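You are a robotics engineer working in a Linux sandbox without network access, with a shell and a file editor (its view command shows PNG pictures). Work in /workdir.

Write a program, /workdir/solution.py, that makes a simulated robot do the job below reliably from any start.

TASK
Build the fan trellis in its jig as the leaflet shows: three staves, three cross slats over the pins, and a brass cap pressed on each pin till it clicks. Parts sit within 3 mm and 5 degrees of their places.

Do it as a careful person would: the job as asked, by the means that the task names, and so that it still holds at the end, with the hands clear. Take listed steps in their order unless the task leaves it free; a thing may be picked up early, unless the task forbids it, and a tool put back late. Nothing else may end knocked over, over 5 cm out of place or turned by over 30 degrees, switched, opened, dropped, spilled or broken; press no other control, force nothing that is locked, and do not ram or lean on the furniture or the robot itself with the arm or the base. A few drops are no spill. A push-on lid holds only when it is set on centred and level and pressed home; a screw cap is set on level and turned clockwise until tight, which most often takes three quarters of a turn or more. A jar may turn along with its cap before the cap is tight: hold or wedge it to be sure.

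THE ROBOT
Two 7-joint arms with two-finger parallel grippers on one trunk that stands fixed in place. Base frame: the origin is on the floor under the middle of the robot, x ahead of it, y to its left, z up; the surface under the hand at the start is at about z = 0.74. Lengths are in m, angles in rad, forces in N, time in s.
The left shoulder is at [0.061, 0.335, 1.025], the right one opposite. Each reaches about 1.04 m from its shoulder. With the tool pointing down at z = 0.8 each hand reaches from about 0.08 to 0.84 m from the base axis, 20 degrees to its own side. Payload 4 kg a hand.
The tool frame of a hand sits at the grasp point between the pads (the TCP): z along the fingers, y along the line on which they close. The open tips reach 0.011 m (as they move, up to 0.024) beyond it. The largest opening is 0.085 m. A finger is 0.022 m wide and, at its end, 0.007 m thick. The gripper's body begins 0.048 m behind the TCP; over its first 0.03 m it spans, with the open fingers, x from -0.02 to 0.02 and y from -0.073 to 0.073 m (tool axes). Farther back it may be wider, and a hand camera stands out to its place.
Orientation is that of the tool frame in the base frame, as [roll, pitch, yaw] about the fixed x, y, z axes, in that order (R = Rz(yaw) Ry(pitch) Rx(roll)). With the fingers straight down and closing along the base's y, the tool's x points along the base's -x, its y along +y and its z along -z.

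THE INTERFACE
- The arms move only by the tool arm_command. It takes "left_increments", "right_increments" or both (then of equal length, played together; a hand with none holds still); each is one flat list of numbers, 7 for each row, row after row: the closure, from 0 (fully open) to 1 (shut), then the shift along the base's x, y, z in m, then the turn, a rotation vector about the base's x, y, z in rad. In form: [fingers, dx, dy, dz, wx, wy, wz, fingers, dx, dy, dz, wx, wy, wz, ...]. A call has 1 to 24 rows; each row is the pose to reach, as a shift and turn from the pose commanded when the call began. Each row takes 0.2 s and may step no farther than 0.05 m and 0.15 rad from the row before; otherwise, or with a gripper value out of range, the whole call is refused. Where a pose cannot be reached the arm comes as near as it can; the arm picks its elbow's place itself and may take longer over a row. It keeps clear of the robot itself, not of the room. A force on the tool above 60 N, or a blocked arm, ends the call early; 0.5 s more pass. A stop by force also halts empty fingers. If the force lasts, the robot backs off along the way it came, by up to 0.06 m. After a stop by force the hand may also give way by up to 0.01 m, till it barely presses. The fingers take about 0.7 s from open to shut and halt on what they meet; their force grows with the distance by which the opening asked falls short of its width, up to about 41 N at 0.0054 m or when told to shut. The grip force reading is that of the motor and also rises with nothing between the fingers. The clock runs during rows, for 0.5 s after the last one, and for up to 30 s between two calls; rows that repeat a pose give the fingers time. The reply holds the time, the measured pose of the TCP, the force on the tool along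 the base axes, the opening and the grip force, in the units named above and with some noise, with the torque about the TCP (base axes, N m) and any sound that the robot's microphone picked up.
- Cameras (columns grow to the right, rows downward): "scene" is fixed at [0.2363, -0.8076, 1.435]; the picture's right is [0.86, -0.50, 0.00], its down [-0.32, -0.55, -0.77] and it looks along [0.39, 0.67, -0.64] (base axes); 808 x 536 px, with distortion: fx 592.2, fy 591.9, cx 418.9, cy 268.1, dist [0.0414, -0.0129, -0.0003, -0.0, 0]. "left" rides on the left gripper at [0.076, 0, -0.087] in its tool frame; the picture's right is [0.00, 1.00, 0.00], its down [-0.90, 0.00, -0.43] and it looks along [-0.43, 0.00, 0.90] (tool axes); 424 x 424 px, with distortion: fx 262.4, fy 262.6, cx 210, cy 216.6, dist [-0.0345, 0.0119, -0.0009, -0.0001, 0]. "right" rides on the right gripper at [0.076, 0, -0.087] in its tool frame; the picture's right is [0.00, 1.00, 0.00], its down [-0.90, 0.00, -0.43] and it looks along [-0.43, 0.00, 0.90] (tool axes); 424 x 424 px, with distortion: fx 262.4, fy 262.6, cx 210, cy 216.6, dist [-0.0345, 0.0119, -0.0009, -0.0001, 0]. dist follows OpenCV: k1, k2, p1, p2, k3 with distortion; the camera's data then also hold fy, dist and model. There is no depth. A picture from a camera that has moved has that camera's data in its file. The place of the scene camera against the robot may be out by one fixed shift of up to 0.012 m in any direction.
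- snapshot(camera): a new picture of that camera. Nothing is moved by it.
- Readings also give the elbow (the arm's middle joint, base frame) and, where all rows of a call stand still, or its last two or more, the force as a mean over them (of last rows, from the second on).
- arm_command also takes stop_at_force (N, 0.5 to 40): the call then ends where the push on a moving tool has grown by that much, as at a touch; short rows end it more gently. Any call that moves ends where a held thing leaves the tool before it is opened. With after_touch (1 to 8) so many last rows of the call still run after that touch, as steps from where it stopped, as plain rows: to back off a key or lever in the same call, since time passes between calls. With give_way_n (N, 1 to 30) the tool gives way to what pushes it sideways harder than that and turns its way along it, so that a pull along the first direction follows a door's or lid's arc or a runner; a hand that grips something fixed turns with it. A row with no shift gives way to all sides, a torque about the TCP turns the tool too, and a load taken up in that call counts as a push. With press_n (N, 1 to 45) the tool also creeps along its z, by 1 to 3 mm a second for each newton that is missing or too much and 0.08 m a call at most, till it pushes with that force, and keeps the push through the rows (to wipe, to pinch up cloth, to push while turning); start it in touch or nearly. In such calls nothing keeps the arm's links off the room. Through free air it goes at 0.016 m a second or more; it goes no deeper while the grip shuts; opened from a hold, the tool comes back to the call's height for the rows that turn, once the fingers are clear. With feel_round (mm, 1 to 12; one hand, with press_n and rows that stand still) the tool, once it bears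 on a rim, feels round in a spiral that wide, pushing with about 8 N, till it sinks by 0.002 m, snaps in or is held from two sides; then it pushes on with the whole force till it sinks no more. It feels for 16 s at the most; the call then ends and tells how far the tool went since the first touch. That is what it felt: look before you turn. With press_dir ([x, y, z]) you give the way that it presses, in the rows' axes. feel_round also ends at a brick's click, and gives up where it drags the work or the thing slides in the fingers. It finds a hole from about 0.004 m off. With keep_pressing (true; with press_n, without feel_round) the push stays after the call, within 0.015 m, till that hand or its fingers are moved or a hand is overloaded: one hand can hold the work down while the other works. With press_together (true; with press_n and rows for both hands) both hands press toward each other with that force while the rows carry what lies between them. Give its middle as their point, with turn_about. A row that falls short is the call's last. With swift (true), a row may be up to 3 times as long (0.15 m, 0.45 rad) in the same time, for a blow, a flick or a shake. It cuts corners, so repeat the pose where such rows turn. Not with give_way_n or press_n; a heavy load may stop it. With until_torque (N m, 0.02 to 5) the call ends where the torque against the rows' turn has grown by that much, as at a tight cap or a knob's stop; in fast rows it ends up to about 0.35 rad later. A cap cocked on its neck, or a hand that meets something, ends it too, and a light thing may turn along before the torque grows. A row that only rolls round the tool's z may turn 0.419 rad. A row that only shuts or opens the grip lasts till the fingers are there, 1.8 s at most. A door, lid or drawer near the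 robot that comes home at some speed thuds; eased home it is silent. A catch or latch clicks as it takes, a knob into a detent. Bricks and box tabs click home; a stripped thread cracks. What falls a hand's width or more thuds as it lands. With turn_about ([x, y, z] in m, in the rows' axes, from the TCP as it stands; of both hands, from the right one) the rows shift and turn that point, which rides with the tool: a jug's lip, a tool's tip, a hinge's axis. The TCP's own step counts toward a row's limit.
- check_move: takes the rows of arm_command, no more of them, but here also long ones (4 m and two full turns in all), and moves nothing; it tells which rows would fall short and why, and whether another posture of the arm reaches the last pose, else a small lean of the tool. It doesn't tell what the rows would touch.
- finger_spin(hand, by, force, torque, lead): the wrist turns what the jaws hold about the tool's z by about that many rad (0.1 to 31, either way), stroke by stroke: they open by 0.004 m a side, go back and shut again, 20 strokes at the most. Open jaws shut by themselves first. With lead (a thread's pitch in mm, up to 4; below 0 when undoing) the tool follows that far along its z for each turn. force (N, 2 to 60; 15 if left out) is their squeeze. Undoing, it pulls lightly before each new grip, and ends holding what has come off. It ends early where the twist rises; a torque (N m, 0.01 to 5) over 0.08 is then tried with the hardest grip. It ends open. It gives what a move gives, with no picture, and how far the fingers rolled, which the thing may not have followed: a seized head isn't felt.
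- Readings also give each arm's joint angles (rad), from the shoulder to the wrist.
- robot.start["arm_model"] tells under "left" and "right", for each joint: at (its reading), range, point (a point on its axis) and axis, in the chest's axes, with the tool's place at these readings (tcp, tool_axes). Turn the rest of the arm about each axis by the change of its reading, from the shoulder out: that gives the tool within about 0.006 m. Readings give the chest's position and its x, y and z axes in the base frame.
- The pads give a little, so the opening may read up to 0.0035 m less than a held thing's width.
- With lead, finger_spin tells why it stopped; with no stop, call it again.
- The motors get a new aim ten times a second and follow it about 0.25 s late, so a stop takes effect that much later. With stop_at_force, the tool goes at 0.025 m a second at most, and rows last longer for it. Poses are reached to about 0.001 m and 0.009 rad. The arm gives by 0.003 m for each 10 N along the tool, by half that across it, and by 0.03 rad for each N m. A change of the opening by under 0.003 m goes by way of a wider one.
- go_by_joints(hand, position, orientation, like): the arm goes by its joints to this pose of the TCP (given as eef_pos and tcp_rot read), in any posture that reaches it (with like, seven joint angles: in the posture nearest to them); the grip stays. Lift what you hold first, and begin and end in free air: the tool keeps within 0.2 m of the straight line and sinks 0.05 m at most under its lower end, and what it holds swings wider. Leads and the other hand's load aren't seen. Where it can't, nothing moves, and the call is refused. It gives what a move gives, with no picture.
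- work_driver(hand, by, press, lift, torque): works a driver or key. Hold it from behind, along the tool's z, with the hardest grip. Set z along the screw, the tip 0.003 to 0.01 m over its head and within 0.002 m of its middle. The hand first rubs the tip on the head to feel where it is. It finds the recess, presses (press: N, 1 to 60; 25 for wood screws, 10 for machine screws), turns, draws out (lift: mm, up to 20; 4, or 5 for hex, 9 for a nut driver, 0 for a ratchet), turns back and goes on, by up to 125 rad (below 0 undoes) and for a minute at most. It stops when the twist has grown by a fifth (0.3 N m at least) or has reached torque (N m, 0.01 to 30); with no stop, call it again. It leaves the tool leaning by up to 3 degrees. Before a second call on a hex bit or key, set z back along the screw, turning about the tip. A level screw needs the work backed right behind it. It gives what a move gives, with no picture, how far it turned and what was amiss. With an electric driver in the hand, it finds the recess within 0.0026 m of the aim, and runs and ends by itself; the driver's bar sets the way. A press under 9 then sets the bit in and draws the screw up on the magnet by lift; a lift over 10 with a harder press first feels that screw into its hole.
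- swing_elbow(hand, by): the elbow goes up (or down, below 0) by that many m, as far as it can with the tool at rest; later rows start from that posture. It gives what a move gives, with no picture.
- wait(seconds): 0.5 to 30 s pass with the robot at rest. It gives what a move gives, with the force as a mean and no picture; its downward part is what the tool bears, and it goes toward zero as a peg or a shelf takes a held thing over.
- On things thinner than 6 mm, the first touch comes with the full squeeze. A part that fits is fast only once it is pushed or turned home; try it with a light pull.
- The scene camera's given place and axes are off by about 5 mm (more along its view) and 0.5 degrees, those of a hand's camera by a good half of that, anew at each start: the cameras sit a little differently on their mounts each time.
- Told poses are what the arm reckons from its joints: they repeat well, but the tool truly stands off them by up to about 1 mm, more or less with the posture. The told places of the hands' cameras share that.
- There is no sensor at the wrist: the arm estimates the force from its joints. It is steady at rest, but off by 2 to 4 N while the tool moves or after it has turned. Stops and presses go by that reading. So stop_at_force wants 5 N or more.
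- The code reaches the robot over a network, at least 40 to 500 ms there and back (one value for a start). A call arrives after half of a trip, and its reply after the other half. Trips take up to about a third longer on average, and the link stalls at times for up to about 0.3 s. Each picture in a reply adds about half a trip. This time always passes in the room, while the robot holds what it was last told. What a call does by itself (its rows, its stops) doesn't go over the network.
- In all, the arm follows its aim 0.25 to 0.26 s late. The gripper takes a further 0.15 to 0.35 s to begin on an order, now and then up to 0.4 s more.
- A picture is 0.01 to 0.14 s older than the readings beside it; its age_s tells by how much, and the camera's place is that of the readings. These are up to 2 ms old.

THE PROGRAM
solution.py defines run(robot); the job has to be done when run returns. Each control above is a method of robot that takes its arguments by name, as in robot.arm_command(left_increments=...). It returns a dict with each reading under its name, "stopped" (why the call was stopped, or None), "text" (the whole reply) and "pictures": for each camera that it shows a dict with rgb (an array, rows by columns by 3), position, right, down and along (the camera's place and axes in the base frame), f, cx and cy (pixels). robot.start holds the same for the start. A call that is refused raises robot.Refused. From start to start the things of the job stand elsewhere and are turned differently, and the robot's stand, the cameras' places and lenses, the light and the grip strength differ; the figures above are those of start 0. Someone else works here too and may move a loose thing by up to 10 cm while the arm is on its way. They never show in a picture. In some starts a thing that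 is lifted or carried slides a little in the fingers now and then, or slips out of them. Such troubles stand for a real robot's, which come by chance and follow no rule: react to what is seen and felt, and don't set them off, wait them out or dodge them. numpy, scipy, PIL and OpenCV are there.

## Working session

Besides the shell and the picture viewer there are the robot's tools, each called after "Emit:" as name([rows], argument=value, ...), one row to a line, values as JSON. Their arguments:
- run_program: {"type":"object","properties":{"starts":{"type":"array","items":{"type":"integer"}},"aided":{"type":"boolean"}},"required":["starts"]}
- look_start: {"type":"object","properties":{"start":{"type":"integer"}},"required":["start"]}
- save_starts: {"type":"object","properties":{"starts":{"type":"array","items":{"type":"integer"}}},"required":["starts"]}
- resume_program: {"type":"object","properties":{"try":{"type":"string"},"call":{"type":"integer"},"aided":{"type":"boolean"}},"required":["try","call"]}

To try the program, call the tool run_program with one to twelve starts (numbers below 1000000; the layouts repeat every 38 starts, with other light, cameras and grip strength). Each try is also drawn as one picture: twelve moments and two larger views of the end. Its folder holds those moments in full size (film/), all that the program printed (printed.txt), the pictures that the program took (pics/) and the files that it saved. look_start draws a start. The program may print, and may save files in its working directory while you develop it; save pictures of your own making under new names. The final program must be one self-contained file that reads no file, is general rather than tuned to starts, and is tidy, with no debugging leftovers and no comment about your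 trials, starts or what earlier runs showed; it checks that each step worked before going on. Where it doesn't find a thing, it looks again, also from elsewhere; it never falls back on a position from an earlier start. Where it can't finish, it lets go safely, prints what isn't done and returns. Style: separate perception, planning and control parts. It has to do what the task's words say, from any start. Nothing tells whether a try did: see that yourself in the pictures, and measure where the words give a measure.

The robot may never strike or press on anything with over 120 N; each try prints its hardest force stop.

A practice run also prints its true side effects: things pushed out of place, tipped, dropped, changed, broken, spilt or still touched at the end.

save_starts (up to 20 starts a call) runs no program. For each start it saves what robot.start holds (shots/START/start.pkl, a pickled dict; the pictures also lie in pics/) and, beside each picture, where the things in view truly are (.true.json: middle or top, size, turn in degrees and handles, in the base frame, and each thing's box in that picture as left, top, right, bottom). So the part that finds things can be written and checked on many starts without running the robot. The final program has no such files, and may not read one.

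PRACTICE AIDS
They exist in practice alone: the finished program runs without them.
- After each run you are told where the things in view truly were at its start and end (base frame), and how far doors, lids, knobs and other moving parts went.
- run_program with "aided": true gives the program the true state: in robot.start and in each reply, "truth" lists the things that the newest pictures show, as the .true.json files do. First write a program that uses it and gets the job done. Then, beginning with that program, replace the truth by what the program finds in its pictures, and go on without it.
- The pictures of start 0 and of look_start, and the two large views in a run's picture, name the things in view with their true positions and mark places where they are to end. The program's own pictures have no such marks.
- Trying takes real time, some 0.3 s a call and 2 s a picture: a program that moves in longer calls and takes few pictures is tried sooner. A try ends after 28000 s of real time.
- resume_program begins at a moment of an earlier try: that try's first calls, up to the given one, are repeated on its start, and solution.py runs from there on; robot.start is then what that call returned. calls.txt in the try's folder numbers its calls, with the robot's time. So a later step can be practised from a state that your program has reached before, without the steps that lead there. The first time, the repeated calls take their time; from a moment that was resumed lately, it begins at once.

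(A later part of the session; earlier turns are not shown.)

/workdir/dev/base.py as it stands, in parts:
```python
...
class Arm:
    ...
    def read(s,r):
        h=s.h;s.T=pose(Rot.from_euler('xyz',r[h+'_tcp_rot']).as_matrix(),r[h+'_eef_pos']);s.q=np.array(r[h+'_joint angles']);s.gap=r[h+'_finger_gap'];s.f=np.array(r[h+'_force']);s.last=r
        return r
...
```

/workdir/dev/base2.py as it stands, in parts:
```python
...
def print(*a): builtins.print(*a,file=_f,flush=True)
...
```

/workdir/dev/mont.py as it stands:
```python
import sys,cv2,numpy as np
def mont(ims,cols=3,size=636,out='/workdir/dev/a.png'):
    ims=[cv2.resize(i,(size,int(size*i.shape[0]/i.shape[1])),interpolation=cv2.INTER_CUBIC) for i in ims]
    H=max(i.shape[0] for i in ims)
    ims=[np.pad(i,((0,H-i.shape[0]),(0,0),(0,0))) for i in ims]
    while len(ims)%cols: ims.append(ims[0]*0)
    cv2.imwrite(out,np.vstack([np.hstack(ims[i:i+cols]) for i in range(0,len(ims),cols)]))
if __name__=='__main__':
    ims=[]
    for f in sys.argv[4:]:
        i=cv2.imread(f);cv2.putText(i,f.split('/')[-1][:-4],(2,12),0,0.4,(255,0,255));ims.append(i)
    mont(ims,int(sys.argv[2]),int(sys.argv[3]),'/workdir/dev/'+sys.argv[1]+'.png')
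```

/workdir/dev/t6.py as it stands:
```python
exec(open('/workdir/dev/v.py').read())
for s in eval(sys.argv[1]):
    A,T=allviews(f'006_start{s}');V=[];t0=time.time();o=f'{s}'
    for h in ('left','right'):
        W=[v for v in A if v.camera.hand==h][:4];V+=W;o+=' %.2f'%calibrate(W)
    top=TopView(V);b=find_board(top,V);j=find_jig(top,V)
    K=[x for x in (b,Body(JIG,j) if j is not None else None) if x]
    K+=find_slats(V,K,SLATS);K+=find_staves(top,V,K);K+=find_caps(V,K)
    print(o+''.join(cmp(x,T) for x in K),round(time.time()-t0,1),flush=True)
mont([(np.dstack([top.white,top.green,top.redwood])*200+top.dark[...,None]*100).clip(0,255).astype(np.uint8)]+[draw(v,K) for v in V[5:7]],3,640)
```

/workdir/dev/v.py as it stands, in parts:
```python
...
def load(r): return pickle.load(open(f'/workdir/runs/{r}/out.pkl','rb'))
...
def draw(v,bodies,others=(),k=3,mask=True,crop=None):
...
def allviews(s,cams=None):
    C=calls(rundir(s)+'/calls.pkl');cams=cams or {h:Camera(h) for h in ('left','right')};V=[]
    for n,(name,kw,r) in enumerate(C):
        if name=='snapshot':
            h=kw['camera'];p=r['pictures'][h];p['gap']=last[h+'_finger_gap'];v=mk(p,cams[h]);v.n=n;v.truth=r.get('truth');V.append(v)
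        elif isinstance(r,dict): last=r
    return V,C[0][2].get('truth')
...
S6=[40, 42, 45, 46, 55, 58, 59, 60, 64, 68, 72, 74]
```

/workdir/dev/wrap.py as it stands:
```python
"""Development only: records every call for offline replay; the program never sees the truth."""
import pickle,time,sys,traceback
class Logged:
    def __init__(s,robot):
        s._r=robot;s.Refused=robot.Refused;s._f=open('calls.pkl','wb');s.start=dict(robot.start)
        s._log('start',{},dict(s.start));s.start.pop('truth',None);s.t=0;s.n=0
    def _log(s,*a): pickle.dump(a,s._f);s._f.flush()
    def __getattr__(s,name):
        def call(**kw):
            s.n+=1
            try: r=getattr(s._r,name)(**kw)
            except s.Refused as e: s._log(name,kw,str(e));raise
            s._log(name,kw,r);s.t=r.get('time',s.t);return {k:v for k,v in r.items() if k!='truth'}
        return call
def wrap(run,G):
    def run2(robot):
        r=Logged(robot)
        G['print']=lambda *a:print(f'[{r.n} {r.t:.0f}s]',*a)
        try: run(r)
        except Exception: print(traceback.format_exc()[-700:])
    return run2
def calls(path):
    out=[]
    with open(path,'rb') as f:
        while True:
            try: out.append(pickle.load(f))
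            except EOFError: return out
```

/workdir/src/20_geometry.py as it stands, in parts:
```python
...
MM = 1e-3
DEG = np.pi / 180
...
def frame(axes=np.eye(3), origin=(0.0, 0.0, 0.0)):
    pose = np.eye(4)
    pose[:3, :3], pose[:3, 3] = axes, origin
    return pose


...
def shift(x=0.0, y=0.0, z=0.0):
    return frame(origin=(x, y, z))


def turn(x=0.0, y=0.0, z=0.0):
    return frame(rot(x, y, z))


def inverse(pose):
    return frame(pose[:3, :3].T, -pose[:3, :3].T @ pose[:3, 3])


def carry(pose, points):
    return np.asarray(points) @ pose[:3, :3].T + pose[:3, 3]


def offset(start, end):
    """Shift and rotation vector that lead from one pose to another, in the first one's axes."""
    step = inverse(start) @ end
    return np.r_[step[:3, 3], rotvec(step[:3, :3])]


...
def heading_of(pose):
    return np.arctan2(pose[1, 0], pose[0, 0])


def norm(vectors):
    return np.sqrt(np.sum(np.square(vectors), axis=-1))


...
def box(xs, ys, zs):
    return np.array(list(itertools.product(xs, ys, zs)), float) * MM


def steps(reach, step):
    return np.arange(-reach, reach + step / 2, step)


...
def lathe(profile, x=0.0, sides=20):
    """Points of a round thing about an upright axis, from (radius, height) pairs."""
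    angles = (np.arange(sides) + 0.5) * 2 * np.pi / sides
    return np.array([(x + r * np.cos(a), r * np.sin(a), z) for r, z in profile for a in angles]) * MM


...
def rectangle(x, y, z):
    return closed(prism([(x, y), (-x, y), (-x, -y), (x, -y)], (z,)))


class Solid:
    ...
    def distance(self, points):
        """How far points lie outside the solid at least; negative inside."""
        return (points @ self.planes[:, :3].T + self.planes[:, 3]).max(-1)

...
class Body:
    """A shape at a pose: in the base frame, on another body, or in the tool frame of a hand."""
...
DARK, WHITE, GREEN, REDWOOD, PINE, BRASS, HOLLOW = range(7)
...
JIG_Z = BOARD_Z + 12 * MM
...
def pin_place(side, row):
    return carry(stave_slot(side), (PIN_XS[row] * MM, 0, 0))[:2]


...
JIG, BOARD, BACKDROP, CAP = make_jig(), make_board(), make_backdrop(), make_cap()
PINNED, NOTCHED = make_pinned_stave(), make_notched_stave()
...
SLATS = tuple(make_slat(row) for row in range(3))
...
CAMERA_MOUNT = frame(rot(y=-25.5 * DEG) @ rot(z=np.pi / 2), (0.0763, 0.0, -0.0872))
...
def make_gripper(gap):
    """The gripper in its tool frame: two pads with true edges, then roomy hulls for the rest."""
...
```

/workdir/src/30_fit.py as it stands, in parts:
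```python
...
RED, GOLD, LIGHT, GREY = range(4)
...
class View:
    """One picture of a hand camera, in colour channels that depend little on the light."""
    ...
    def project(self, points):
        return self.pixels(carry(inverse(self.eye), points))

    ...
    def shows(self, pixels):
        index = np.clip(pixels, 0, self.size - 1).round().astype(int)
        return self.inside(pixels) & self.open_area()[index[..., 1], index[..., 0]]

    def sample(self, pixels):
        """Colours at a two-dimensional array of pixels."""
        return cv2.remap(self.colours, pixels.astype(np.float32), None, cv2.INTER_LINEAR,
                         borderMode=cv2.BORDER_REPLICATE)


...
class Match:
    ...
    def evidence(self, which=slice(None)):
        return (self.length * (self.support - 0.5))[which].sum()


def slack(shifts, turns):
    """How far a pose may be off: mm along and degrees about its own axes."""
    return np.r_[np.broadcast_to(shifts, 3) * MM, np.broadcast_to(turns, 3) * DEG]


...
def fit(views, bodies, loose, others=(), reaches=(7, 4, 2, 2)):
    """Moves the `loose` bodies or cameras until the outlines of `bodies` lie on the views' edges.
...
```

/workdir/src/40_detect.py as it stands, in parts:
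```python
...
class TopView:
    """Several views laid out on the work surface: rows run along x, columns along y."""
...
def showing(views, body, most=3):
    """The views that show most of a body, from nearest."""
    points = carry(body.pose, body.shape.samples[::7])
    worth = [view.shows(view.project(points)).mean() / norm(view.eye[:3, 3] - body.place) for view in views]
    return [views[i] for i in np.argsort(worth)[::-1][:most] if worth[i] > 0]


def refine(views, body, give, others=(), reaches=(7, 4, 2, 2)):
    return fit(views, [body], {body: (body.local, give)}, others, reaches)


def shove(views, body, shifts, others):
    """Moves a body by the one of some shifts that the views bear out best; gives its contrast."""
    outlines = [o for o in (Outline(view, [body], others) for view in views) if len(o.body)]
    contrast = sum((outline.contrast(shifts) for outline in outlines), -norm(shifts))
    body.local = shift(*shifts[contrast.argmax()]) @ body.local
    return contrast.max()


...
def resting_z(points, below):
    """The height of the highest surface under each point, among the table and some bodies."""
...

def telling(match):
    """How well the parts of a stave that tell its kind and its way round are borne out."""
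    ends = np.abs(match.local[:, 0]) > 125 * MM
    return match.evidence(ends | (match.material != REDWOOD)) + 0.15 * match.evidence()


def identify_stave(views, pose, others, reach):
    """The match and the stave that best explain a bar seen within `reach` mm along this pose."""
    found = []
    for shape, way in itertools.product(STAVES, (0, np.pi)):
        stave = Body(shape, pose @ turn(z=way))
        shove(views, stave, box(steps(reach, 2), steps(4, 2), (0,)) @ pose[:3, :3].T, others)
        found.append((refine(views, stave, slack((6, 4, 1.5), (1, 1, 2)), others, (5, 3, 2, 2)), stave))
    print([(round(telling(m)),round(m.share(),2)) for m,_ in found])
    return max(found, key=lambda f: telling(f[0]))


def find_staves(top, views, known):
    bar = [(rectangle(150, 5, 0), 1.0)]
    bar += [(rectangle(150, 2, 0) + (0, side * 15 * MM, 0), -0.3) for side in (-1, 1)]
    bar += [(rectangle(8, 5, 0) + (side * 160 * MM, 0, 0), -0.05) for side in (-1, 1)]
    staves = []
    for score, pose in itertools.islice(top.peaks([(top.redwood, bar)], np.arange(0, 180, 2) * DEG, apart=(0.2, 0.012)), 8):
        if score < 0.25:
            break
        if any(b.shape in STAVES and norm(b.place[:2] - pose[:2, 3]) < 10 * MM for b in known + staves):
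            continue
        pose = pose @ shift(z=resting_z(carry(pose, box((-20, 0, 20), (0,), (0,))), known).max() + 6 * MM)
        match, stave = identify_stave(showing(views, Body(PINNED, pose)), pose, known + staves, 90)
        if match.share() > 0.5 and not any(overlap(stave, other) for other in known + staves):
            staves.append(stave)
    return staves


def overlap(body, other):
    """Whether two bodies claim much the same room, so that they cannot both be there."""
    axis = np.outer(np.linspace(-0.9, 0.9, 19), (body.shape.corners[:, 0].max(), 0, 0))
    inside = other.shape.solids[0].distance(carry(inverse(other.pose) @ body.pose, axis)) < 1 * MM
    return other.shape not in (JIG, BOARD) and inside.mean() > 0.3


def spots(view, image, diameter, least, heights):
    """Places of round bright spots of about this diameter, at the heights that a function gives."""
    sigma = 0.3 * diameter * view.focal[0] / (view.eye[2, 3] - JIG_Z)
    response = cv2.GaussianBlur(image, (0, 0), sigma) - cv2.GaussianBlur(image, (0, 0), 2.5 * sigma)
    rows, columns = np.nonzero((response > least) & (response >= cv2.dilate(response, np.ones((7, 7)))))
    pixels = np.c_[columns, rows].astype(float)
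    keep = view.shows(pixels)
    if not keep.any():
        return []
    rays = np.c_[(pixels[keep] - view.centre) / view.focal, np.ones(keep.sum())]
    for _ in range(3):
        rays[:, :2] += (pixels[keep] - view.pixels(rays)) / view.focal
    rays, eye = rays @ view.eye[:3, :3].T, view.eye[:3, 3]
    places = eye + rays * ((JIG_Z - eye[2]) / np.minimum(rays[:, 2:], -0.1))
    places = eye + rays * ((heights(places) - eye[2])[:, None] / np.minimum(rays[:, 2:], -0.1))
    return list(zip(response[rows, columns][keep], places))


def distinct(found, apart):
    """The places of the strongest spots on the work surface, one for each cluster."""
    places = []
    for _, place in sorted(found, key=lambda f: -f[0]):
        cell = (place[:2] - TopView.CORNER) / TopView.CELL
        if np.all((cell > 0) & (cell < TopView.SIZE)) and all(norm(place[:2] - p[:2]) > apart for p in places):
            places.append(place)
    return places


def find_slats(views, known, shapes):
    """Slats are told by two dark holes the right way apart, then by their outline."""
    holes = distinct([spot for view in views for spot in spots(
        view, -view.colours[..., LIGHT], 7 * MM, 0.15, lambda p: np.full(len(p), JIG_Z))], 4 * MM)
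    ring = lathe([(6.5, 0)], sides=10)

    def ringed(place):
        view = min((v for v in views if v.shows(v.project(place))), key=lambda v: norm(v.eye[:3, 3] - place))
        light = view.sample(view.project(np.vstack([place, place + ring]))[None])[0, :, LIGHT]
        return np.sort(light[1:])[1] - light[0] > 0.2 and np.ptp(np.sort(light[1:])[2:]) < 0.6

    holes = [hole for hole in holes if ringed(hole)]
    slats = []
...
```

```bash
cd /workdir; cat >> dev/v.py <<'E'
def setup(s):
    _,cams,b,j=[d for d in pickle.load(open('/workdir/dev/cal6.pkl','rb')) if d[0]==s][0]
    A,T=allviews(f'006_start{s}')
    for v in A:v.camera.local=cams[v.camera.hand]
    L=[v for v in A if v.camera.hand=='left'];R=[v for v in A if v.camera.hand=='right']
    return L,R,T,Body(BOARD,b),Body(JIG,j)
E
cat > dev/t7.py <<'E'
exec(open('/workdir/dev/v.py').read())
ims=[]
for s,i in ((55,1),(59,1),(64,2),(45,1)):
    L,R,T,b,j=setup(s);t=[t for t in T if 'stave' in t['name']][i];print(t)
    P=shift(*t['centre'][:2],.755)@turn(z=t['yaw']*DEG)
    W=showing(L[:4],Body(PINNED,P));m,st=identify_stave(W,P,[b,j],20);ims.append(draw(W[0],[st],crop=(t['centre'],280)))
    W=L[7+2*i:9+2*i];m,st=identify_stave(W,P,[b,j],20);print(offset(P,st.pose)/slack(1,1));ims+=[draw(W[0],[st],k=2)]
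mont(ims,4,490)
E
python3 dev/t7.py
```

```text
{'name': 'pinned stave', 'centre': [0.69, 0.424, 0.763], 'size': [0.3, 0.014, 0.03], 'yaw': 23.0, 'tilt': 7, 'foot_top_z': [0.74, 0.785]}
[(18, 0.68), (-75, 0.58), (112, 0.81), (-40, 0.63)]
[(10, 0.68), (-82, 0.62), (186, 0.81), (-19, 0.69)]
[-0.36 -1.29 -1.62 -2.72  2.81  0.14]
{'name': 'pinned stave', 'centre': [0.729, 0.432, 0.762], 'size': [0.3, 0.014, 0.03], 'yaw': -26.0, 'tilt': 6, 'foot_top_z': [0.739, 0.784]}
[(10, 0.69), (-40, 0.62), (84, 0.8), (-8, 0.68)]
[(-27, 0.61), (-137, 0.55), (145, 0.78), (-28, 0.68)]
[ 0.33 -0.15 -2.32 -2.32 -2.58 -0.38]
{'name': 'notched stave', 'centre': [0.696, 0.561, 0.757], 'size': [0.3, 0.014, 0.017], 'yaw': 13.0, 'tilt': 13, 'foot_top_z': [0.74, 0.775]}
[(60, 0.75), (-25, 0.59), (6, 0.63), (-33, 0.58)]
[(122, 0.72), (-31, 0.64), (-64, 0.58), (-123, 0.54)]
[ 0.18  1.37 -0.91 -2.64  2.83  0.27]
{'name': 'pinned stave', 'centre': [0.632, 0.464, 0.764], 'size': [0.3, 0.014, 0.03], 'yaw': -21.0, 'tilt': 9, 'foot_top_z': [0.739, 0.788]}
[(-9, 0.6), (-80, 0.55), (64, 0.71), (-73, 0.55)]
[(-19, 0.63), (-84, 0.62), (137, 0.78), (0, 0.68)]
[ 0.39 -0.06 -0.22 -5.16 -3.19  0.21]
```

View /workdir/dev/a.png

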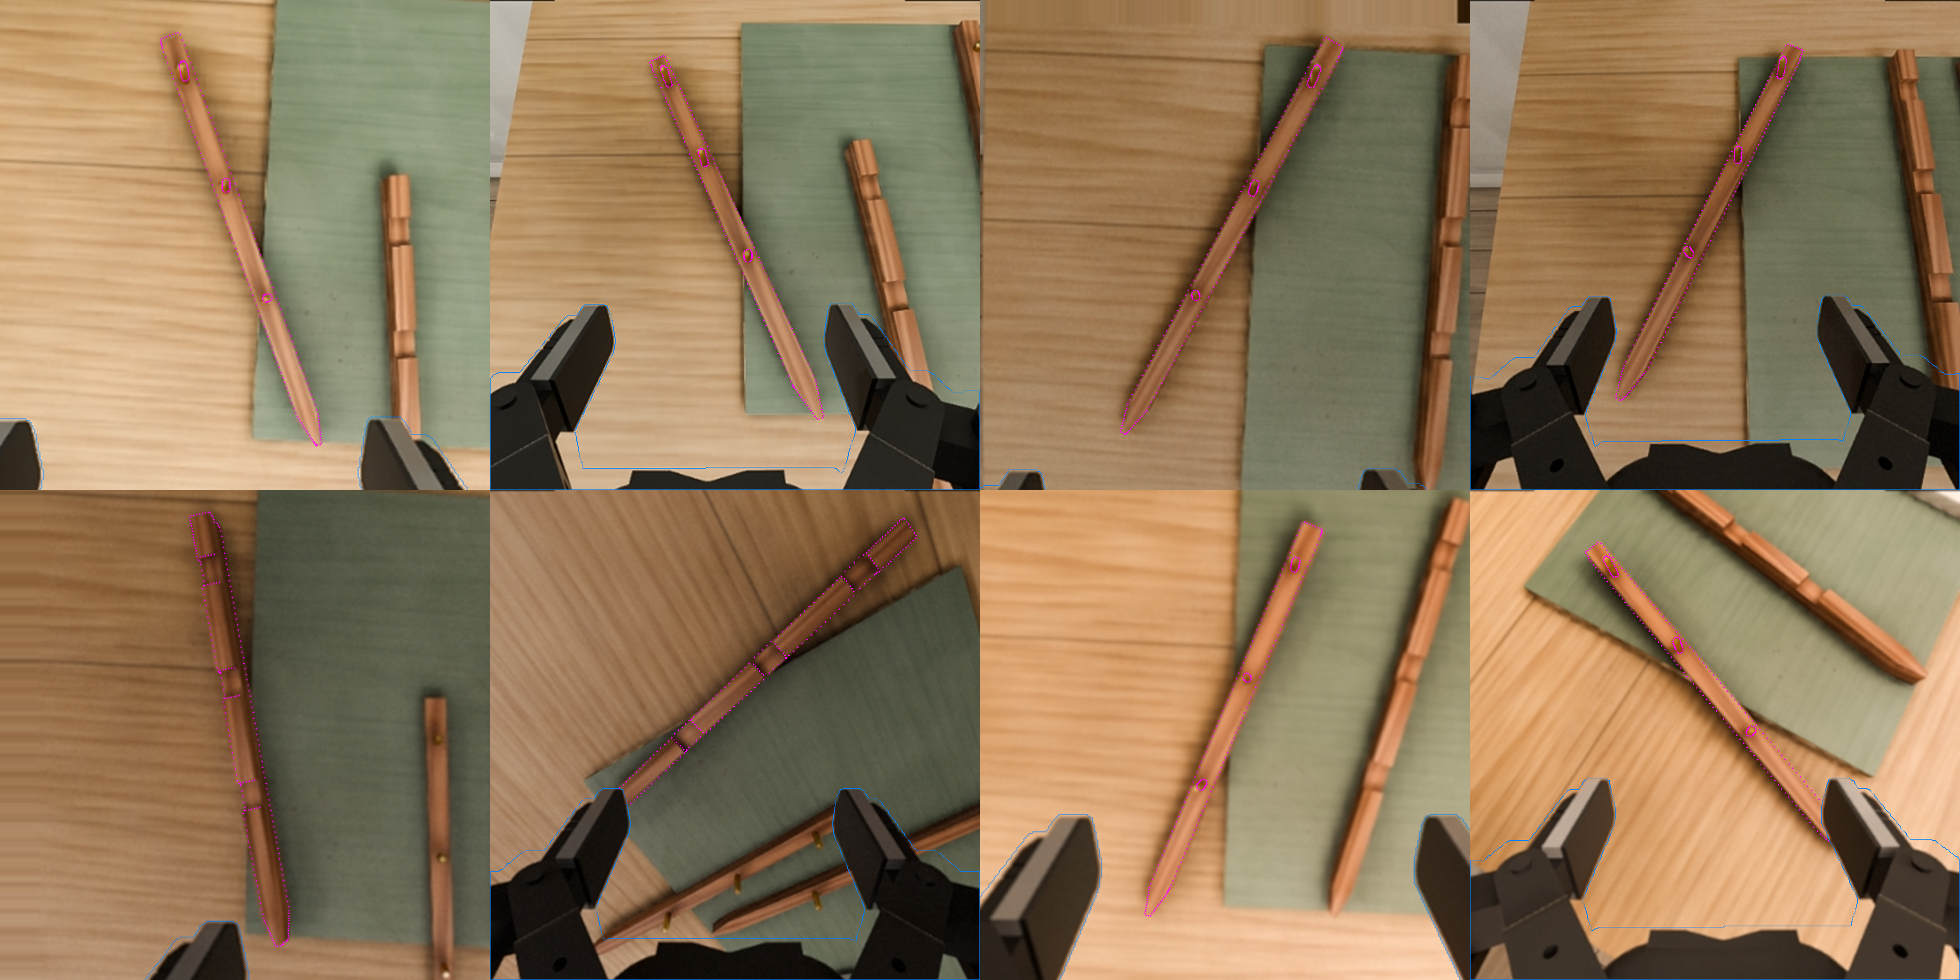

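```bash
cd /workdir; python3 - <<'E'
p='/workdir/src/40_detect.py';s=open(p).read()
a=s.index('def telling');b=s.index('def spots(')
s=s[:a]+'''def telling(match):
    """How well the outline is borne out, above all the parts that tell a stave's kind and way round."""
    ends = np.abs(match.local[:, 0]) > 125 * MM
    return match.evidence(ends | (match.material != REDWOOD)) + 0.15 * match.evidence()


def best_guess(views, guesses, shifts, give, others, reaches, finalists):
    """The match and the body that the views bear out best, of several guesses at one thing."""
    ranked = sorted(guesses, key=lambda body: -shove(views, body, shifts, others))
    fitted = [(refine(views, body, give, others, reaches), body) for body in ranked[:finalists]]
    return max(fitted, key=lambda pair: telling(pair[0]))


def identify_stave(views, pose, others, reach):
    """The match and the stave that best explain a bar seen within `reach` mm along this pose."""
    bar, give = Body(PINNED, pose), slack((6, 4, 2), (1.5, 1.5, 2))
    shove(views, bar, box(steps(reach, 5), steps(6, 1.5), (0,)) @ pose[:3, :3].T, others)
    match = refine(views, bar, give * (1, 1, 1, 0.01, 1, 1), others, (7, 4, 2))
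    if match.share() < 0.35:
        return match, bar
    guesses = [Body(shape, bar.pose @ turn(z=way) @ turn(x=roll))
               for shape in STAVES for way in (0, np.pi) for roll in np.arange(4) * np.pi / 2]
    return best_guess(views, guesses, np.outer(steps(reach, 1) * MM, bar.pose[:3, 0]), give, others, (5, 3, 2, 2), 3)


def identify_slat(views, slat, others):
    slat = Body(slat.shape, slat.pose)
    shove(views, slat, box(steps(6, 1.5), steps(6, 1.5), steps(8, 4)), others)
    return refine(views, slat, slack((4, 4, 2), (1, 2, 3)), others, (6, 3, 2, 2)), slat


def identify_cap(views, place, others):
    """The match and the cap, upright, lying or upside down, that best explain what is at a place."""
    ball = Body(CAP, shift(*place))
    shove(views, ball, box(steps(8, 1), steps(8, 1), steps(10, 2)), others)
    guesses = [Body(CAP, ball.pose @ turn(z=2 * np.pi * k / count) @ turn(y=tilt * DEG))
               for tilt, count in ((0, 1), (45, 8), (90, 16), (145, 8), (180, 1)) for k in range(count)]
    return best_guess(views, guesses, box(*[steps(3, 0.75)] * 3), slack(3, (4, 4, 0.01)), others, (3, 2, 2), 4)


def overlap(body, other):
    """Whether two parts claim much the same room, so that they cannot both be there."""
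    axis = np.outer(np.linspace(-0.9, 0.9, 19), (body.shape.corners[:, 0].max(), 0, 0))
    inside = other.shape.solids[0].distance(carry(inverse(other.pose) @ body.pose, axis)) < 1 * MM
    return other.shape not in (JIG, BOARD) and inside.mean() > 0.2


def plainest(found, known, most):
    """The best borne out of some (evidence, body) pairs, each thing once."""
    chosen = []
    for _, body in sorted(found, key=lambda pair: -pair[0]):
        if not any(overlap(body, other) for other in known + chosen):
            chosen.append(body)
    return chosen[:most]


def find_staves(top, views, known, most):
    bar = [(rectangle(150, 5, 0), 1.0)]
    bar += [(rectangle(150, 2, 0) + (0, side * 15 * MM, 0), -0.3) for side in (-1, 1)]
    bar += [(rectangle(8, 5, 0) + (side * 160 * MM, 0, 0), -0.05) for side in (-1, 1)]
    peaks = top.peaks([(top.redwood, bar)], np.arange(0, 180, 2) * DEG, apart=(0.2, 0.012))
    found = []
    for score, pose in itertools.islice(peaks, 10):
        pose = pose @ shift(z=resting_z(carry(pose, box((-20, 0, 20), (0,), (0,))), known).max() + 6 * MM)
        if score > 0.15 and all(norm(b.place[:2] - pose[:2, 3]) > 10 * MM for b in known if b.shape in STAVES):
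            match, stave = identify_stave(showing(views, Body(PINNED, pose)), pose, known, 130)
            if match.share() > 0.55 and telling(match) > 0:
                found.append((telling(match), stave))
    return plainest(found, known, most)


'''+s[b:]
a=s.index('def spots(')
s=s[:a]+'''def spots(view, image, diameter, least, heights):
    """Strengths and places of round bright spots of about this diameter, at the heights that a function gives."""
    sigma = 0.3 * diameter * view.focal[0] / (view.eye[2, 3] - JIG_Z)
    response = cv2.GaussianBlur(image, (0, 0), sigma) - cv2.GaussianBlur(image, (0, 0), 2.5 * sigma)
    rows, columns = np.nonzero((response > least) & (response >= cv2.dilate(response, np.ones((7, 7)))))
    pixels = np.c_[columns, rows].astype(float)
    keep = view.shows(pixels)
    if not keep.any():
        return []
    rays = np.c_[(pixels[keep] - view.centre) / view.focal, np.ones(keep.sum())]
    for _ in range(3):
        rays[:, :2] += (pixels[keep] - view.pixels(rays)) / view.focal
    rays, eye = rays @ view.eye[:3, :3].T, view.eye[:3, 3]
    places = eye + rays * ((JIG_Z - eye[2]) / np.minimum(rays[:, 2:], -0.1))
    places = eye + rays * ((heights(places) - eye[2])[:, None] / np.minimum(rays[:, 2:], -0.1))
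    cells = (places[:, :2] - TopView.CORNER) / TopView.CELL
    within = np.all((cells > 0) & (cells < TopView.SIZE), 1)
    return list(zip(response[rows, columns][keep][within], places[within]))


def distinct(found, apart):
    """The places of the strongest spots, one for each cluster."""
    places = []
    for _, place in sorted(found, key=lambda spot: -spot[0]):
        if all(norm(place[:2] - other[:2]) > apart for other in places):
            places.append(place)
    return places


def find_slats(views, known, shapes):
    """Slats are told by two dark holes the right way apart, then by their outline."""
    def ringed(view, place):
        ring = np.vstack([place, place + lathe([(6.5, 0)], sides=10)])
        light = view.sample(view.project(ring)[None])[0, :, LIGHT]
        return np.sort(light[1:])[1] - light[0] > 0.2 and np.ptp(np.sort(light[1:])[2:]) < 0.45

    holes = distinct([(strength, place) for view in views for strength, place in spots(
        view, -view.colours[..., LIGHT], 7 * MM, 0.12, lambda p: np.full(len(p), JIG_Z)) if ringed(view, place)], 3 * MM)
    slats = []
    for shape in shapes:
        spacing, guesses = 2 * pin_place(1, SLATS.index(shape))[1], []
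        for a, b in itertools.combinations(holes[:40], 2):
            if abs(norm(a - b) - spacing) < 2 * MM + 0.06 * spacing:
                under = resting_z(np.linspace(a, b, 41), known)
                height = (under[:21].max() + under[20:].max()) / 2 + 4 * MM
                slat = Body(shape, shift(*(a + b)[:2] / 2, height) @ turn(z=np.arctan2(*(a - b)[1::-1])))
                guesses.append((shove(showing(views, slat, 2), slat, box(steps(6, 2), steps(6, 2), (0,)), known), slat))
        found = []
        for guess in plainest(guesses, known + slats, 3):
            match, slat = identify_slat(showing(views, guess, 2), guess, known)
            ends = (np.abs(match.local[:, 0]) > spacing / 2) & (match.material == PINE)
            if min(match.share(), match.share(ends), match.share(match.material == HOLLOW)) > 0.4:
                found.append((match.evidence(), slat))
        slats += plainest(found, known + slats, 1)
    return slats


def find_caps(views, known):
    """Brass spots that are no pins and no known caps, as upright caps, the plainest first."""
    glints = [spot for view in views for spot in spots(
        view, view.colours[..., GOLD] - 0.7 * np.maximum(view.colours[..., RED], 0), 15 * MM, 0.13,
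        lambda p: resting_z(p, known) + 7.5 * MM)]
    brass = [carry(body.pose, solid.middle) for body in known for solid in body.shape.solids if solid.material == BRASS]
    found = []
    for place in distinct(glints, 9 * MM)[:50]:
        cap = Body(CAP, shift(*place))
        near, shifts = showing(views, cap, 2), box(steps(8, 1), steps(8, 1), (0,))
        shifts[:, 2] = resting_z(place + shifts, known) + 7.5 * MM - place[2]
        shove(near, cap, shifts, known)
        share = refine(near, cap, slack((4, 4, 2), 0.1), known, (2, 2)).share()
        if share > 0.4 and all(norm(cap.place[:2] - other[:2]) > 9 * MM for other in brass):
            found.append((share, cap))
    return plainest(found, known, 12)


'''
open(p,'w').write(s)
E
sed -i 's/find_staves(top,V,K)/find_staves(top,V,K,3)/' dev/t6.py; python3 dev/t6.py S6[:6] & python3 dev/t6.py S6[6:]; wait
```

```text
59 0.83 0.81 bo1 ji1 sh1 me1 lo1 pi1 no1 pi135/-180! c4 c2 c1 c1 c5 c2 c![0.85 0.37 0.76] c![0.77 0.41 0.76] 6.0
40 0.82 0.84 bo1 ji1 sh1 me1 lo1 pi1 no1 pi1 c1 c1 c1 c1 c1 c1 6.3
60 0.85 0.86 bo1 ji1 sh1 me1 lo0 pi1 no1 pi1 c0 c1 c0 c1 c1 c1 c![ 0.88 -0.43  0.75] 6.6
42 0.88 0.87 bo1 ji1 sh1 me1 lo1 pi1 no0 pi1 c2 c1 c2 c2 c2 c1 6.6
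64 0.83 0.81 bo1 ji1 sh1 me0 lo0 pi1 pi1 no1 c1 c1 c1 c1 c1 c1 5.5
45 0.89 0.83 bo2 ji1 sh1 me1 lo1 no2 pi2 pi3 c1 c1 c1 c1 c1 c3 6.5
68 0.87 0.84 bo0 ji1 sh1 me1 lo1 pi1 no1 pi2 c1 c1 c1 c1 c1 c2 5.6
46 0.86 0.87 bo2 ji2 sh3 me2 lo2 pi2 no2 pi2 c2 c1 c2 c3 c2 c2 c![ 0.66 -0.33  0.76] 6.0
72 0.85 0.85 bo1 ji1 sh1 me1 lo1 pi1 pi1 no1 c2 c1 c1 c1 c0 c1 c![ 0.66 -0.38  0.76] c![ 0.91 -0.2   0.75] 6.5
55 0.80 0.81 bo1 ji2 sh1 me1 lo1 pi2 no2 pi1 c3 c2 c1 c1 c2 c1 6.1
74 0.80 0.82 bo1 ji0 sh1 me1 lo1 pi0 no0 pi1 c3 c2 c2 c0 c2 c1 c![0.84 0.16 0.77] 5.7
58 0.84 0.85 bo1 ji1 sh1 me1 lo1 pi1 no2 pi1 c2 c2 c2 c2 c1 c1 6.5
```

```bash
cd /workdir; cat > dev/t7.py <<'E'
exec(open('/workdir/dev/v.py').read())
L,R,T,b,j=setup(59);V=L[:4]+R[:4];top=TopView(V)
o=identify_stave
def identify_stave(views,pose,others,reach):
    m,s=o(views,pose,others,reach);print(pose[:3,3],round(heading_of(pose)/DEG),'->',s.place,round(heading_of(s.pose)/DEG),s.pose[2,2].round(1),round(m.share(),2),round(telling(m)));return m,s
find_staves(top,V,[b,j],3)
mont([(np.dstack([top.white,top.green,top.redwood])*200+top.dark[...,None]*100).clip(0,255).astype(np.uint8)],1,760)
E
python3 dev/t7.py
```

```text
[0.71 0.27 0.76] 0 -> [0.71 0.28 0.76] 0 1.0 0.94 226
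[0.71 0.21 0.76] 0 -> [0.71 0.22 0.76] 0 1.0 0.96 274
[0.73 0.43 0.75] 154 -> [0.91 0.34 0.75] 154 -1.0 0.61 14
[0.86 0.29 0.76] 6 -> [0.89 0.28 0.76] 180 -1.0 0.68 25
[0.59 0.29 0.76] 174 -> [0.72 0.28 0.76] 176 1.0 0.24 -126
[0.51 0.27 0.75] 0 -> [0.64 0.28 0.75] 0 1.0 0.26 -121
[0.86 0.23 0.76] 6 -> [0.87 0.22 0.76] -180 1.0 0.82 106
[0.87 0.38 0.75] 160 -> [0.91 0.34 0.76] -26 0.0 0.71 26
[0.62 0.5  0.75] 148 -> [0.73 0.43 0.75] 151 1.0 0.29 -66
[0.55 0.26 0.76] 8 -> [0.65 0.27 0.76] 2 1.0 0.22 -212
```

View /workdir/dev/a.png

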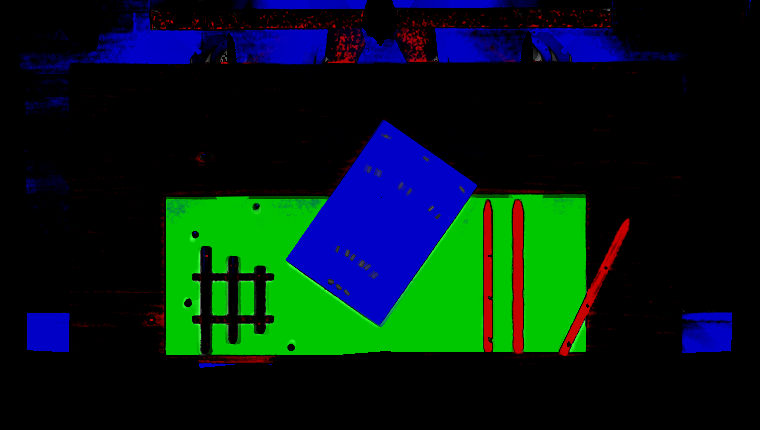

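```bash
cd /workdir; python3 - <<'E'
p='/workdir/src/40_detect.py';s=open(p).read()
s=s.replace('''    shove(views, bar, box(steps(reach, 5), steps(6, 1.5), (0,)) @ pose[:3, :3].T, others)
    match = refine(views, bar, give * (1, 1, 1, 0.01, 1, 1), others, (7, 4, 2))''','''    match = refine(views, bar, give * (0.1, 1, 1, 0.01, 1, 1), others, (10, 7, 4, 2))''')
s=s.replace("pose, known, 130)","pose, known, 50)")
open(p,'w').write(s)
E
cat > dev/t7.py <<'E'
exec(open('/workdir/dev/v.py').read())
rg=np.random.default_rng(0)
for s in S6:
    L,R,T,b,j=setup(s);o=str(s);t0=time.time()
    for i,t in enumerate([t for t in sorted(T,key=lambda t:-t['tilt']) if 'cap' in t['name']][:3]):
        m,c=identify_cap(R[7+2*i:9+2*i],t['centre']+rg.normal(0,.002,3),[b,j])
        o+=f" | {t['tilt']}:{np.arccos(c.pose[2,2])/DEG:.0f} {m.share():.2f} {((c.place-t['centre'])*1e3).round(1)}"
    print(o,round(time.time()-t0,1))
    o='  '
    for i,t in enumerate([t for t in T if 'stave' in t['name']]):
        P=shift(*t['centre'][:2],.755)@turn(z=t['yaw']*DEG)
        m,st=identify_stave(L[7+2*i:9+2*i],P,[b,j],20);o+=f" | {t['name'][0]}{st.shape.name[0]} {t['tilt']} {m.share():.2f} {(offset(P,st.pose)/slack(1,1)).round(1)}"
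    print(o)
E
python3 dev/t7.py > /tmp/o & python3 dev/t6.py S6 | cut -c1-60; wait; cat /tmp/o
```

```text
40 0.82 0.84 bo1 ji1 sh1 me1 lo1 pi1 no1 pi1 c1 c1 c1 c1 c1 
42 0.88 0.87 bo1 ji1 sh1 me1 lo1 pi1 no0 pi1 c2 c1 c2 c2 c2 
45 0.89 0.83 bo2 ji1 sh1 me1 lo1 no2 pi2 pi3 c1 c1 c1 c1 c1 
46 0.86 0.87 bo2 ji2 sh3 me2 lo2 pi2 no2 pi2 c2 c1 c2 c3 c2 
55 0.80 0.81 bo1 ji2 sh1 me1 lo1 pi2 no2 pi1 c3 c2 c1 c1 c2 
58 0.84 0.85 bo1 ji1 sh1 me1 lo1 pi1 no2 pi1 c2 c2 c2 c2 c1 
59 0.83 0.81 bo1 ji1 sh1 me1 lo1 pi1 no1 pi1 c4 c2 c1 c1 c5 
60 0.85 0.86 bo1 ji1 sh1 me1 lo0 pi1 no1 pi1 c0 c1 c0 c1 c1 
64 0.83 0.81 bo1 ji1 sh1 me0 lo0 pi1 pi1 no1 c1 c1 c1 c1 c1 
68 0.87 0.84 bo0 ji1 sh1 me1 lo1 no1 pi1 pi2 c1 c1 c1 c1 c1 
72 0.85 0.85 bo1 ji1 sh1 me1 lo1 pi1 pi1 no1 c2 c1 c1 c1 c0 
74 0.80 0.82 bo1 ji0 sh1 me1 lo1 pi0 no0 pi1 c3 c2 c2 c0 c2 
40 | 0:2 0.71 [ 0.6 -0.3  1.4] | 0:3 0.84 [0.1 0.2 1.5] | 0:88 0.68 [-0.4  0.4 -2.4] 1.7
   | pp 0 0.93 [ 0.3  0.   1.2  0.2 -0.   0.1] | pp 5 0.87 [ 0.2 -0.2 -0.1 -3.7 -3.5 -0. ] | nn 0 0.93 [ 0.1  0.1  0.5  1.2 -0.1  0.1]
42 | 180:179 0.72 [0.7 0.8 0.7] | 88:90 0.80 [0.7 1.4 0.4] | 0:2 0.86 [0.3 1.1 1.2] 1.5
   | pp 0 0.88 [0.3 0.4 1.1 1.6 0.  0.4] | pp 0 0.91 [-0.3  0.8  1.4  1.5  0.3 -0. ] | nn 0 0.91 [-0.5  0.7  0.5  1.6  0.1  0. ]
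45 | 90:90 0.74 [0.6 0.6 1. ] | 90:1 0.66 [0.9 1.6 2.5] | 0:5 0.67 [-0.3  0.2  1.6] 1.5
   | pp 0 0.92 [-0.6  0.2  1.  -0.1  0.2  0.4] | pp 9 0.78 [ 0.4 -0.1 -0.2 -6.2 -3.4  0.2] | nn 0 0.91 [-0.1  0.7 -0.   0.8 -0.1 -0.1]
46 | 0:3 0.76 [-0.1  0.8  1.5] | 0:4 0.89 [0.2 0.4 1.8] | 0:2 0.86 [-0.4  0.2  2.2] 1.5
   | pp 0 0.86 [-1.2  0.5 -8.2  0.7  0.2  0.2] | pp 0 0.93 [-1.   0.2  1.1  1.2  0.3  0.1] | nn 0 0.93 [-1.1  0.1  0.3  1.   0.3  0.1]
55 | 90:90 0.76 [ 0.2 -0.3  2.1] | 0:1 0.86 [0.4 0.1 1.7] | 0:2 0.86 [-0.4 -0.1  2.2] 1.5
   | pp 0 0.90 [ 0.   0.   0.1 -3.9  0.3 -0. ] | pp 7 0.82 [-0.3 -1.3 -1.8 -3.   2.9  0.1] | nn 0 0.83 [-0.7 -0.  -0.5 -0.1 -0.3 -0.5]
58 | 180:178 0.70 [0.2 0.1 1.3] | 0:2 0.59 [0.1 0.9 1.9] | 0:2 0.74 [0.2 0.9 3.2] 1.5
   | pp 0 0.89 [ 0.1 -0.5  1.6  0.1 -0.1 -0.6] | pp 0 0.87 [ 0.1 -0.3  1.2 -0.9  0.  -0.1] | nn 0 0.93 [-0.3 -0.   1.3  0.2 -0.1 -0. ]
59 | 180:178 0.76 [ 2.9 -0.4  4.8] | 0:2 0.86 [ 3.1 -0.4  5. ] | 0:1 0.73 [ 3.3 -0.3  6.6] 1.5
   | pp 0 0.88 [ 0.1 -0.3  0.3 -5.   0.  -0. ] | pp 6 0.79 [ 0.4 -0.1 -3.  -2.6 -2.8 -0.4] | nn 0 0.90 [ 0.3  0.4  0.1 -0.5 -0.1  0. ]
60 | 0:5 0.82 [0.7 0.6 1.6] | 0:1 0.85 [0.5 0.8 2.9] | 0:4 0.82 [0.  1.  2.2] 1.6
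   | pp 0 0.91 [-0.3 -0.9  1.3 -0.6  0.2  0.2] | pp 0 0.94 [ 0.1  0.5  0.7 -0.4 -0.   0. ] | nn 0 0.91 [ 0.3  0.1 -0.1  1.8  0.  -0.2]
64 | 0:4 0.70 [ 0.2 -0.4  1.4] | 0:4 0.80 [-0.1  0.1  2. ] | 0:3 0.81 [-0.   0.2  2.1] 1.5
   | pp 0 0.94 [ 0.1  0.7  0.6  0.7 -0.   0.1] | pp 0 0.91 [ 0.4  0.6  0.7  0.9 -0.3  0.5] | nn 13 0.72 [ 0.2  1.3 -0.8 -3.5  2.9  0.3]
68 | 154:156 0.83 [ 1.  -1.3  0.4] | 0:3 0.69 [-0.3 -0.4  0.9] | 0:3 0.66 [ 0.3 -0.2  0.9] 1.5
   | pp 0 0.89 [-0.1 -0.   1.7 -0.9  0.2 -0.3] | pp 0 0.89 [ 0.7  0.5  1.2 -0.5  0.1 -0.1] | nn 0 0.87 [-0.2  0.6  0.4  1.4  0.1  0.1]
72 | 0:2 0.86 [-0.1  0.1  1. ] | 0:1 0.87 [0.  0.1 0.8] | 0:2 0.83 [-0.2  0.1  1.1] 1.6
   | pp 0 0.90 [ 0.5  0.3  1.1 -0.6 -0.2 -0.1] | pp 0 0.90 [ 0.7  0.9  0.8  0.8 -0.1  0.1] | nn 0 0.86 [ 0.4  0.2  0.3 -0.3  0.2  0.3]
74 | 0:4 0.85 [0.1 0.5 1.8] | 0:2 0.70 [-0.5  0.1  1. ] | 0:0 0.89 [0.6 0.3 1.5] 1.5
   | pp 0 0.94 [-0.3  0.2  1.  -1.1  0.1 -0. ] | pp 0 0.94 [-0.1  0.2  0.6 -0.8  0.2 -0. ] | nn 0 0.88 [-0.2 -0.2  0.2 -1.5  0.2  0. ]
```

```bash
cd /workdir; cat > dev/t8.py <<'E'
exec(open('/workdir/dev/v.py').read())
for s in S6:
    C=calls(f'runs/006_start{s}/calls.pkl');O={'left':[],'right':[]};G={}
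    for name,kw,r in C:
        if name=='snapshot':
            h=kw['camera'];p=r['pictures'][h];T=frame(Rotation.from_euler('xyz',last[h+'_tcp_rot']).as_matrix(),last[h+'_eef_pos'])
            O[h].append(offset(T,View(p,None,0).told)/slack(1,1));G[h]=(last[h+'_finger_gap'],p['f'])
        else:last=r
    cams=[d for d in pickle.load(open('/workdir/dev/cal6.pkl','rb')) if d[0]==s][0][1]
    for h in O:print(s,h[0],np.mean(O[h],0),G[h],offset(CAMERA_MOUNT,cams[h])/slack(1,1))
L,R,T,b,j=setup(59)
g=Body(make_gripper(R[5].gap),np.eye(4),hand='right')
ims=[draw(R[5],[g,j],mask=False)]
for s,i in ((40,2),(45,1)):
    L,R,T,b,j=setup(s);t=[t for t in sorted(T,key=lambda t:-t['tilt']) if 'cap' in t['name']][i];W=R[7+2*i:9+2*i]
    m,c=identify_cap(W,np.array(t['centre']),[b,j]);ims.append(np.vstack([np.hstack([draw(v,B,k=7,crop=(t['centre'],50)) for v in W]) for B in ([],[c])]))
mont(ims,3,660)
E
python3 dev/t8.py
```

```text
40 l [ 0.21 -0.07  0.02  0.04  0.05 -0.04] (0.0851, 262.4) [-1.49 -0.9  -1.1  -0.13 -0.13  0.08]
40 r [ 0.24  0.28  0.6  -0.03  0.06 -0.07] (0.0851, 262.4) [ 0.37 -1.98 -1.81  0.13  0.27 -0.22]
42 l [ 0.15 -0.07 -0.17  0.04  0.01  0.06] (0.0852, 262.4) [ 0.05  0.73 -2.81 -0.11 -0.1   0.17]
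42 r [ 0.27 -0.11  0.53  0.03  0.04  0.04] (0.0852, 262.4) [-0.77 -0.65 -0.44  0.06 -0.04  0.28]
45 l [ 0.15 -0.14 -0.12  0.01 -0.01  0.04] (0.0851, 262.4) [-2.16  3.55  1.16 -0.29  0.05  0.1 ]
45 r [0.1  0.08 0.5  0.02 0.02 0.05] (0.0851, 262.4) [-2.36 -1.71 -1.58 -0.19  0.01 -0.13]
46 l [ 0.31  0.17 -0.31 -0.02 -0.07 -0.05] (0.0852, 262.4) [-0.88 -0.82  1.72  0.13 -0.2   0.11]
46 r [-0.24 -0.17  0.23  0.06 -0.05 -0.04] (0.0852, 262.4) [-0.69  0.82  0.92  0.41  0.24  0.04]
55 l [ 0.48 -0.04 -0.04 -0.04  0.04  0.04] (0.0853, 262.4) [ 4.75 -0.9   2.3   0.3   0.42  0.16]
55 r [-0.08  0.26  0.34 -0.01  0.02  0.01] (0.0853, 262.4) [ 0.44  0.7  -2.63 -0.13  0.36 -0.24]
58 l [ 0.28  0.07 -0.44  0.01 -0.02 -0.02] (0.0853, 262.4) [-1.83 -3.36 -0.79  0.26  0.26 -0.06]
58 r [-0.23 -0.37  0.67  0.02 -0.03  0.01] (0.0853, 262.4) [ 1.26 -0.07 -7.85 -0.07  0.15 -0.01]
59 l [ 0.38 -0.12 -0.13 -0.02  0.03  0.  ] (0.0851, 262.4) [-1.25  0.7  -2.46 -0.06  0.05  0.35]
59 r [ 0.37 -0.08  0.51 -0.02  0.05 -0.  ] (0.0851, 262.4) [-1.41  1.52  1.16  0.45  0.09  0.09]
60 l [ 0.21 -0.1  -0.15 -0.02 -0.04  0.01] (0.0851, 262.4) [-0.6   2.97 -3.8  -0.06  0.15  0.01]
60 r [-0.07  0.08  0.38  0.04  0.    0.02] (0.0851, 262.4) [-2.48  3.   -4.8   0.18 -0.16  0.18]
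64 l [ 0.37  0.   -0.05  0.02  0.08  0.01] (0.0853, 262.4) [ 0.66 -0.   -1.06 -0.05  0.03 -0.1 ]
64 r [-0.09  0.01  0.45  0.06  0.06  0.01] (0.0853, 262.4) [-2.44  0.49  2.45  0.23  0.08  0.09]
68 l [ 0.48 -0.12 -0.16  0.02  0.07  0.  ] (0.0853, 262.4) [-1.39 -0.16  5.86 -0.03  0.42 -0.12]
68 r [ 0.04  0.28  0.45 -0.02  0.05 -0.01] (0.0853, 262.4) [-2.96 -1.53  3.84  0.36 -0.05  0.18]
72 l [ 0.39 -0.07 -0.14  0.01  0.03 -0.01] (0.0851, 262.4) [-1.39  1.74  2.12  0.08  0.18  0.07]
72 r [ 0.13  0.24  0.45  0.    0.04 -0.03] (0.0851, 262.4) [-1.28 -2.61 -7.08  0.21 -0.09  0.18]
74 l [ 0.32 -0.04 -0.16 -0.07 -0.02  0.07] (0.0853, 262.4) [-2.55 -0.32 -1.2  -0.07 -0.03  0.23]
74 r [ 0.12  0.03  0.41 -0.03 -0.04  0.07] (0.0853, 262.4) [-4.07  0.11 -0.69 -0.12 -0.18 -0.14]
```

View /workdir/dev/a.png

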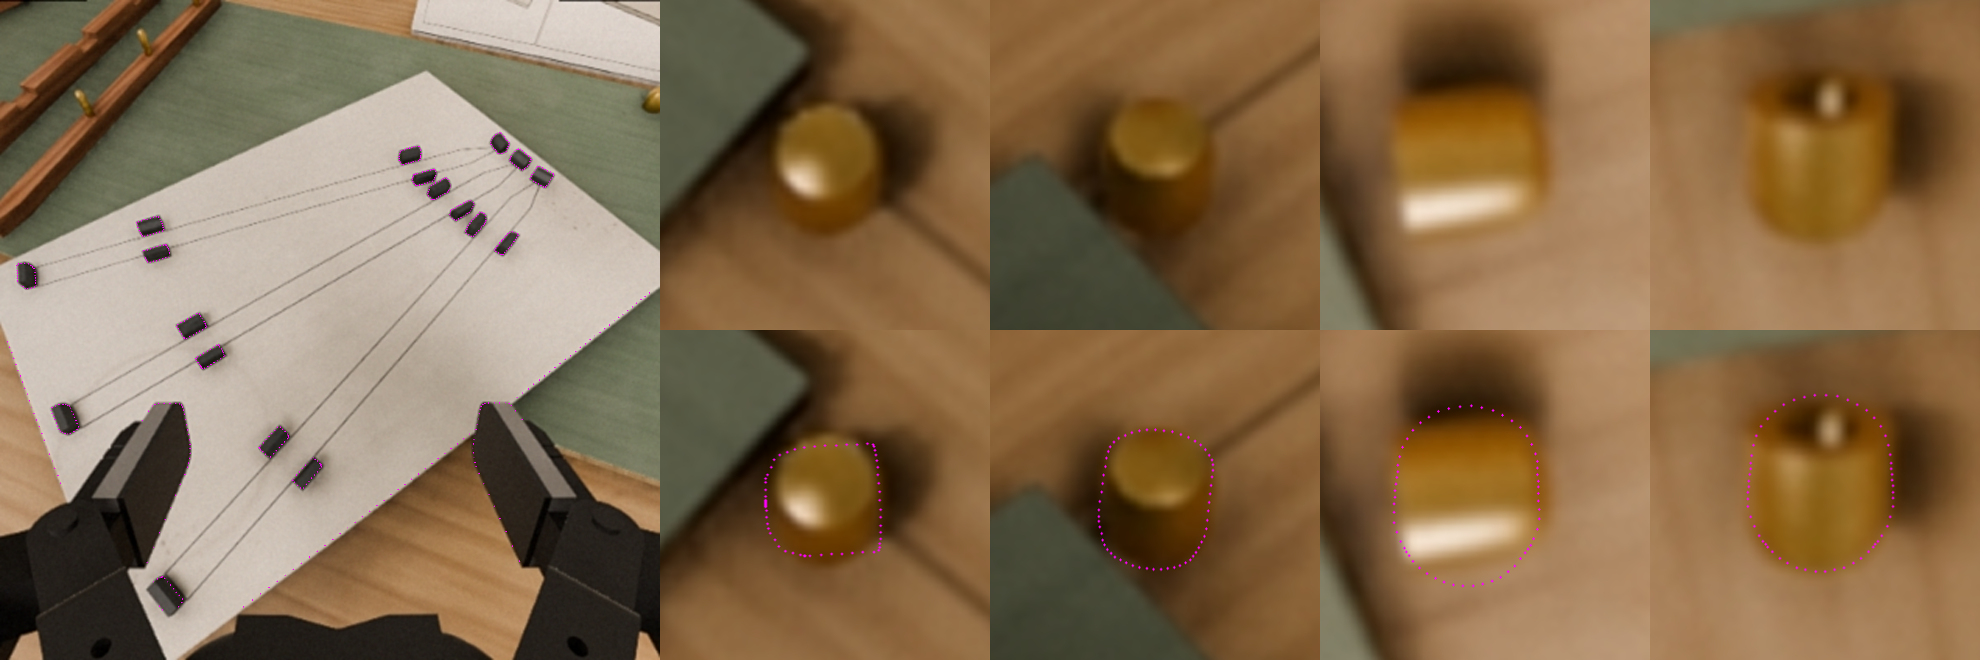

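```bash
cd /workdir; cat > dev/t8.py <<'E'
exec(open('/workdir/dev/v.py').read())
ims=[]
for s in (59,58):
    L,R,T,b,j=setup(s)
    g=Body(make_gripper(R[5].gap),np.eye(4),hand='right')
    ims.append(draw(R[0],[g],k=4,mask=False)[4*230:4*400])
    cam=R[0].camera
    for use in (R[2:7],):
        m=fit(use,[j],{cam:(CAMERA_MOUNT,slack(10,1)),j:(j.local,slack(10,2))},reaches=(4,2,2,2,2));print(m.share(),offset(CAMERA_MOUNT,cam.local)/slack(1,1),j.place*1e3)
    print(R[0].p['cx'],R[0].p['cy'],R[0].p['dist'])
mont(ims,1,1500)
E
python3 dev/t8.py
```

```text
0.9405802119149038 [-1.37  0.61  0.94  0.36  0.07  0.1 ] [606.43   2.83 763.21]
210.0 216.6 [-0.03  0.01 -0.   -0.    0.  ]
0.9397553940099473 [ 1.6   0.01 -7.86 -0.04  0.14 -0.06] [657.12  10.13 760.83]
210.0 216.6 [-0.03  0.01 -0.   -0.    0.  ]
```

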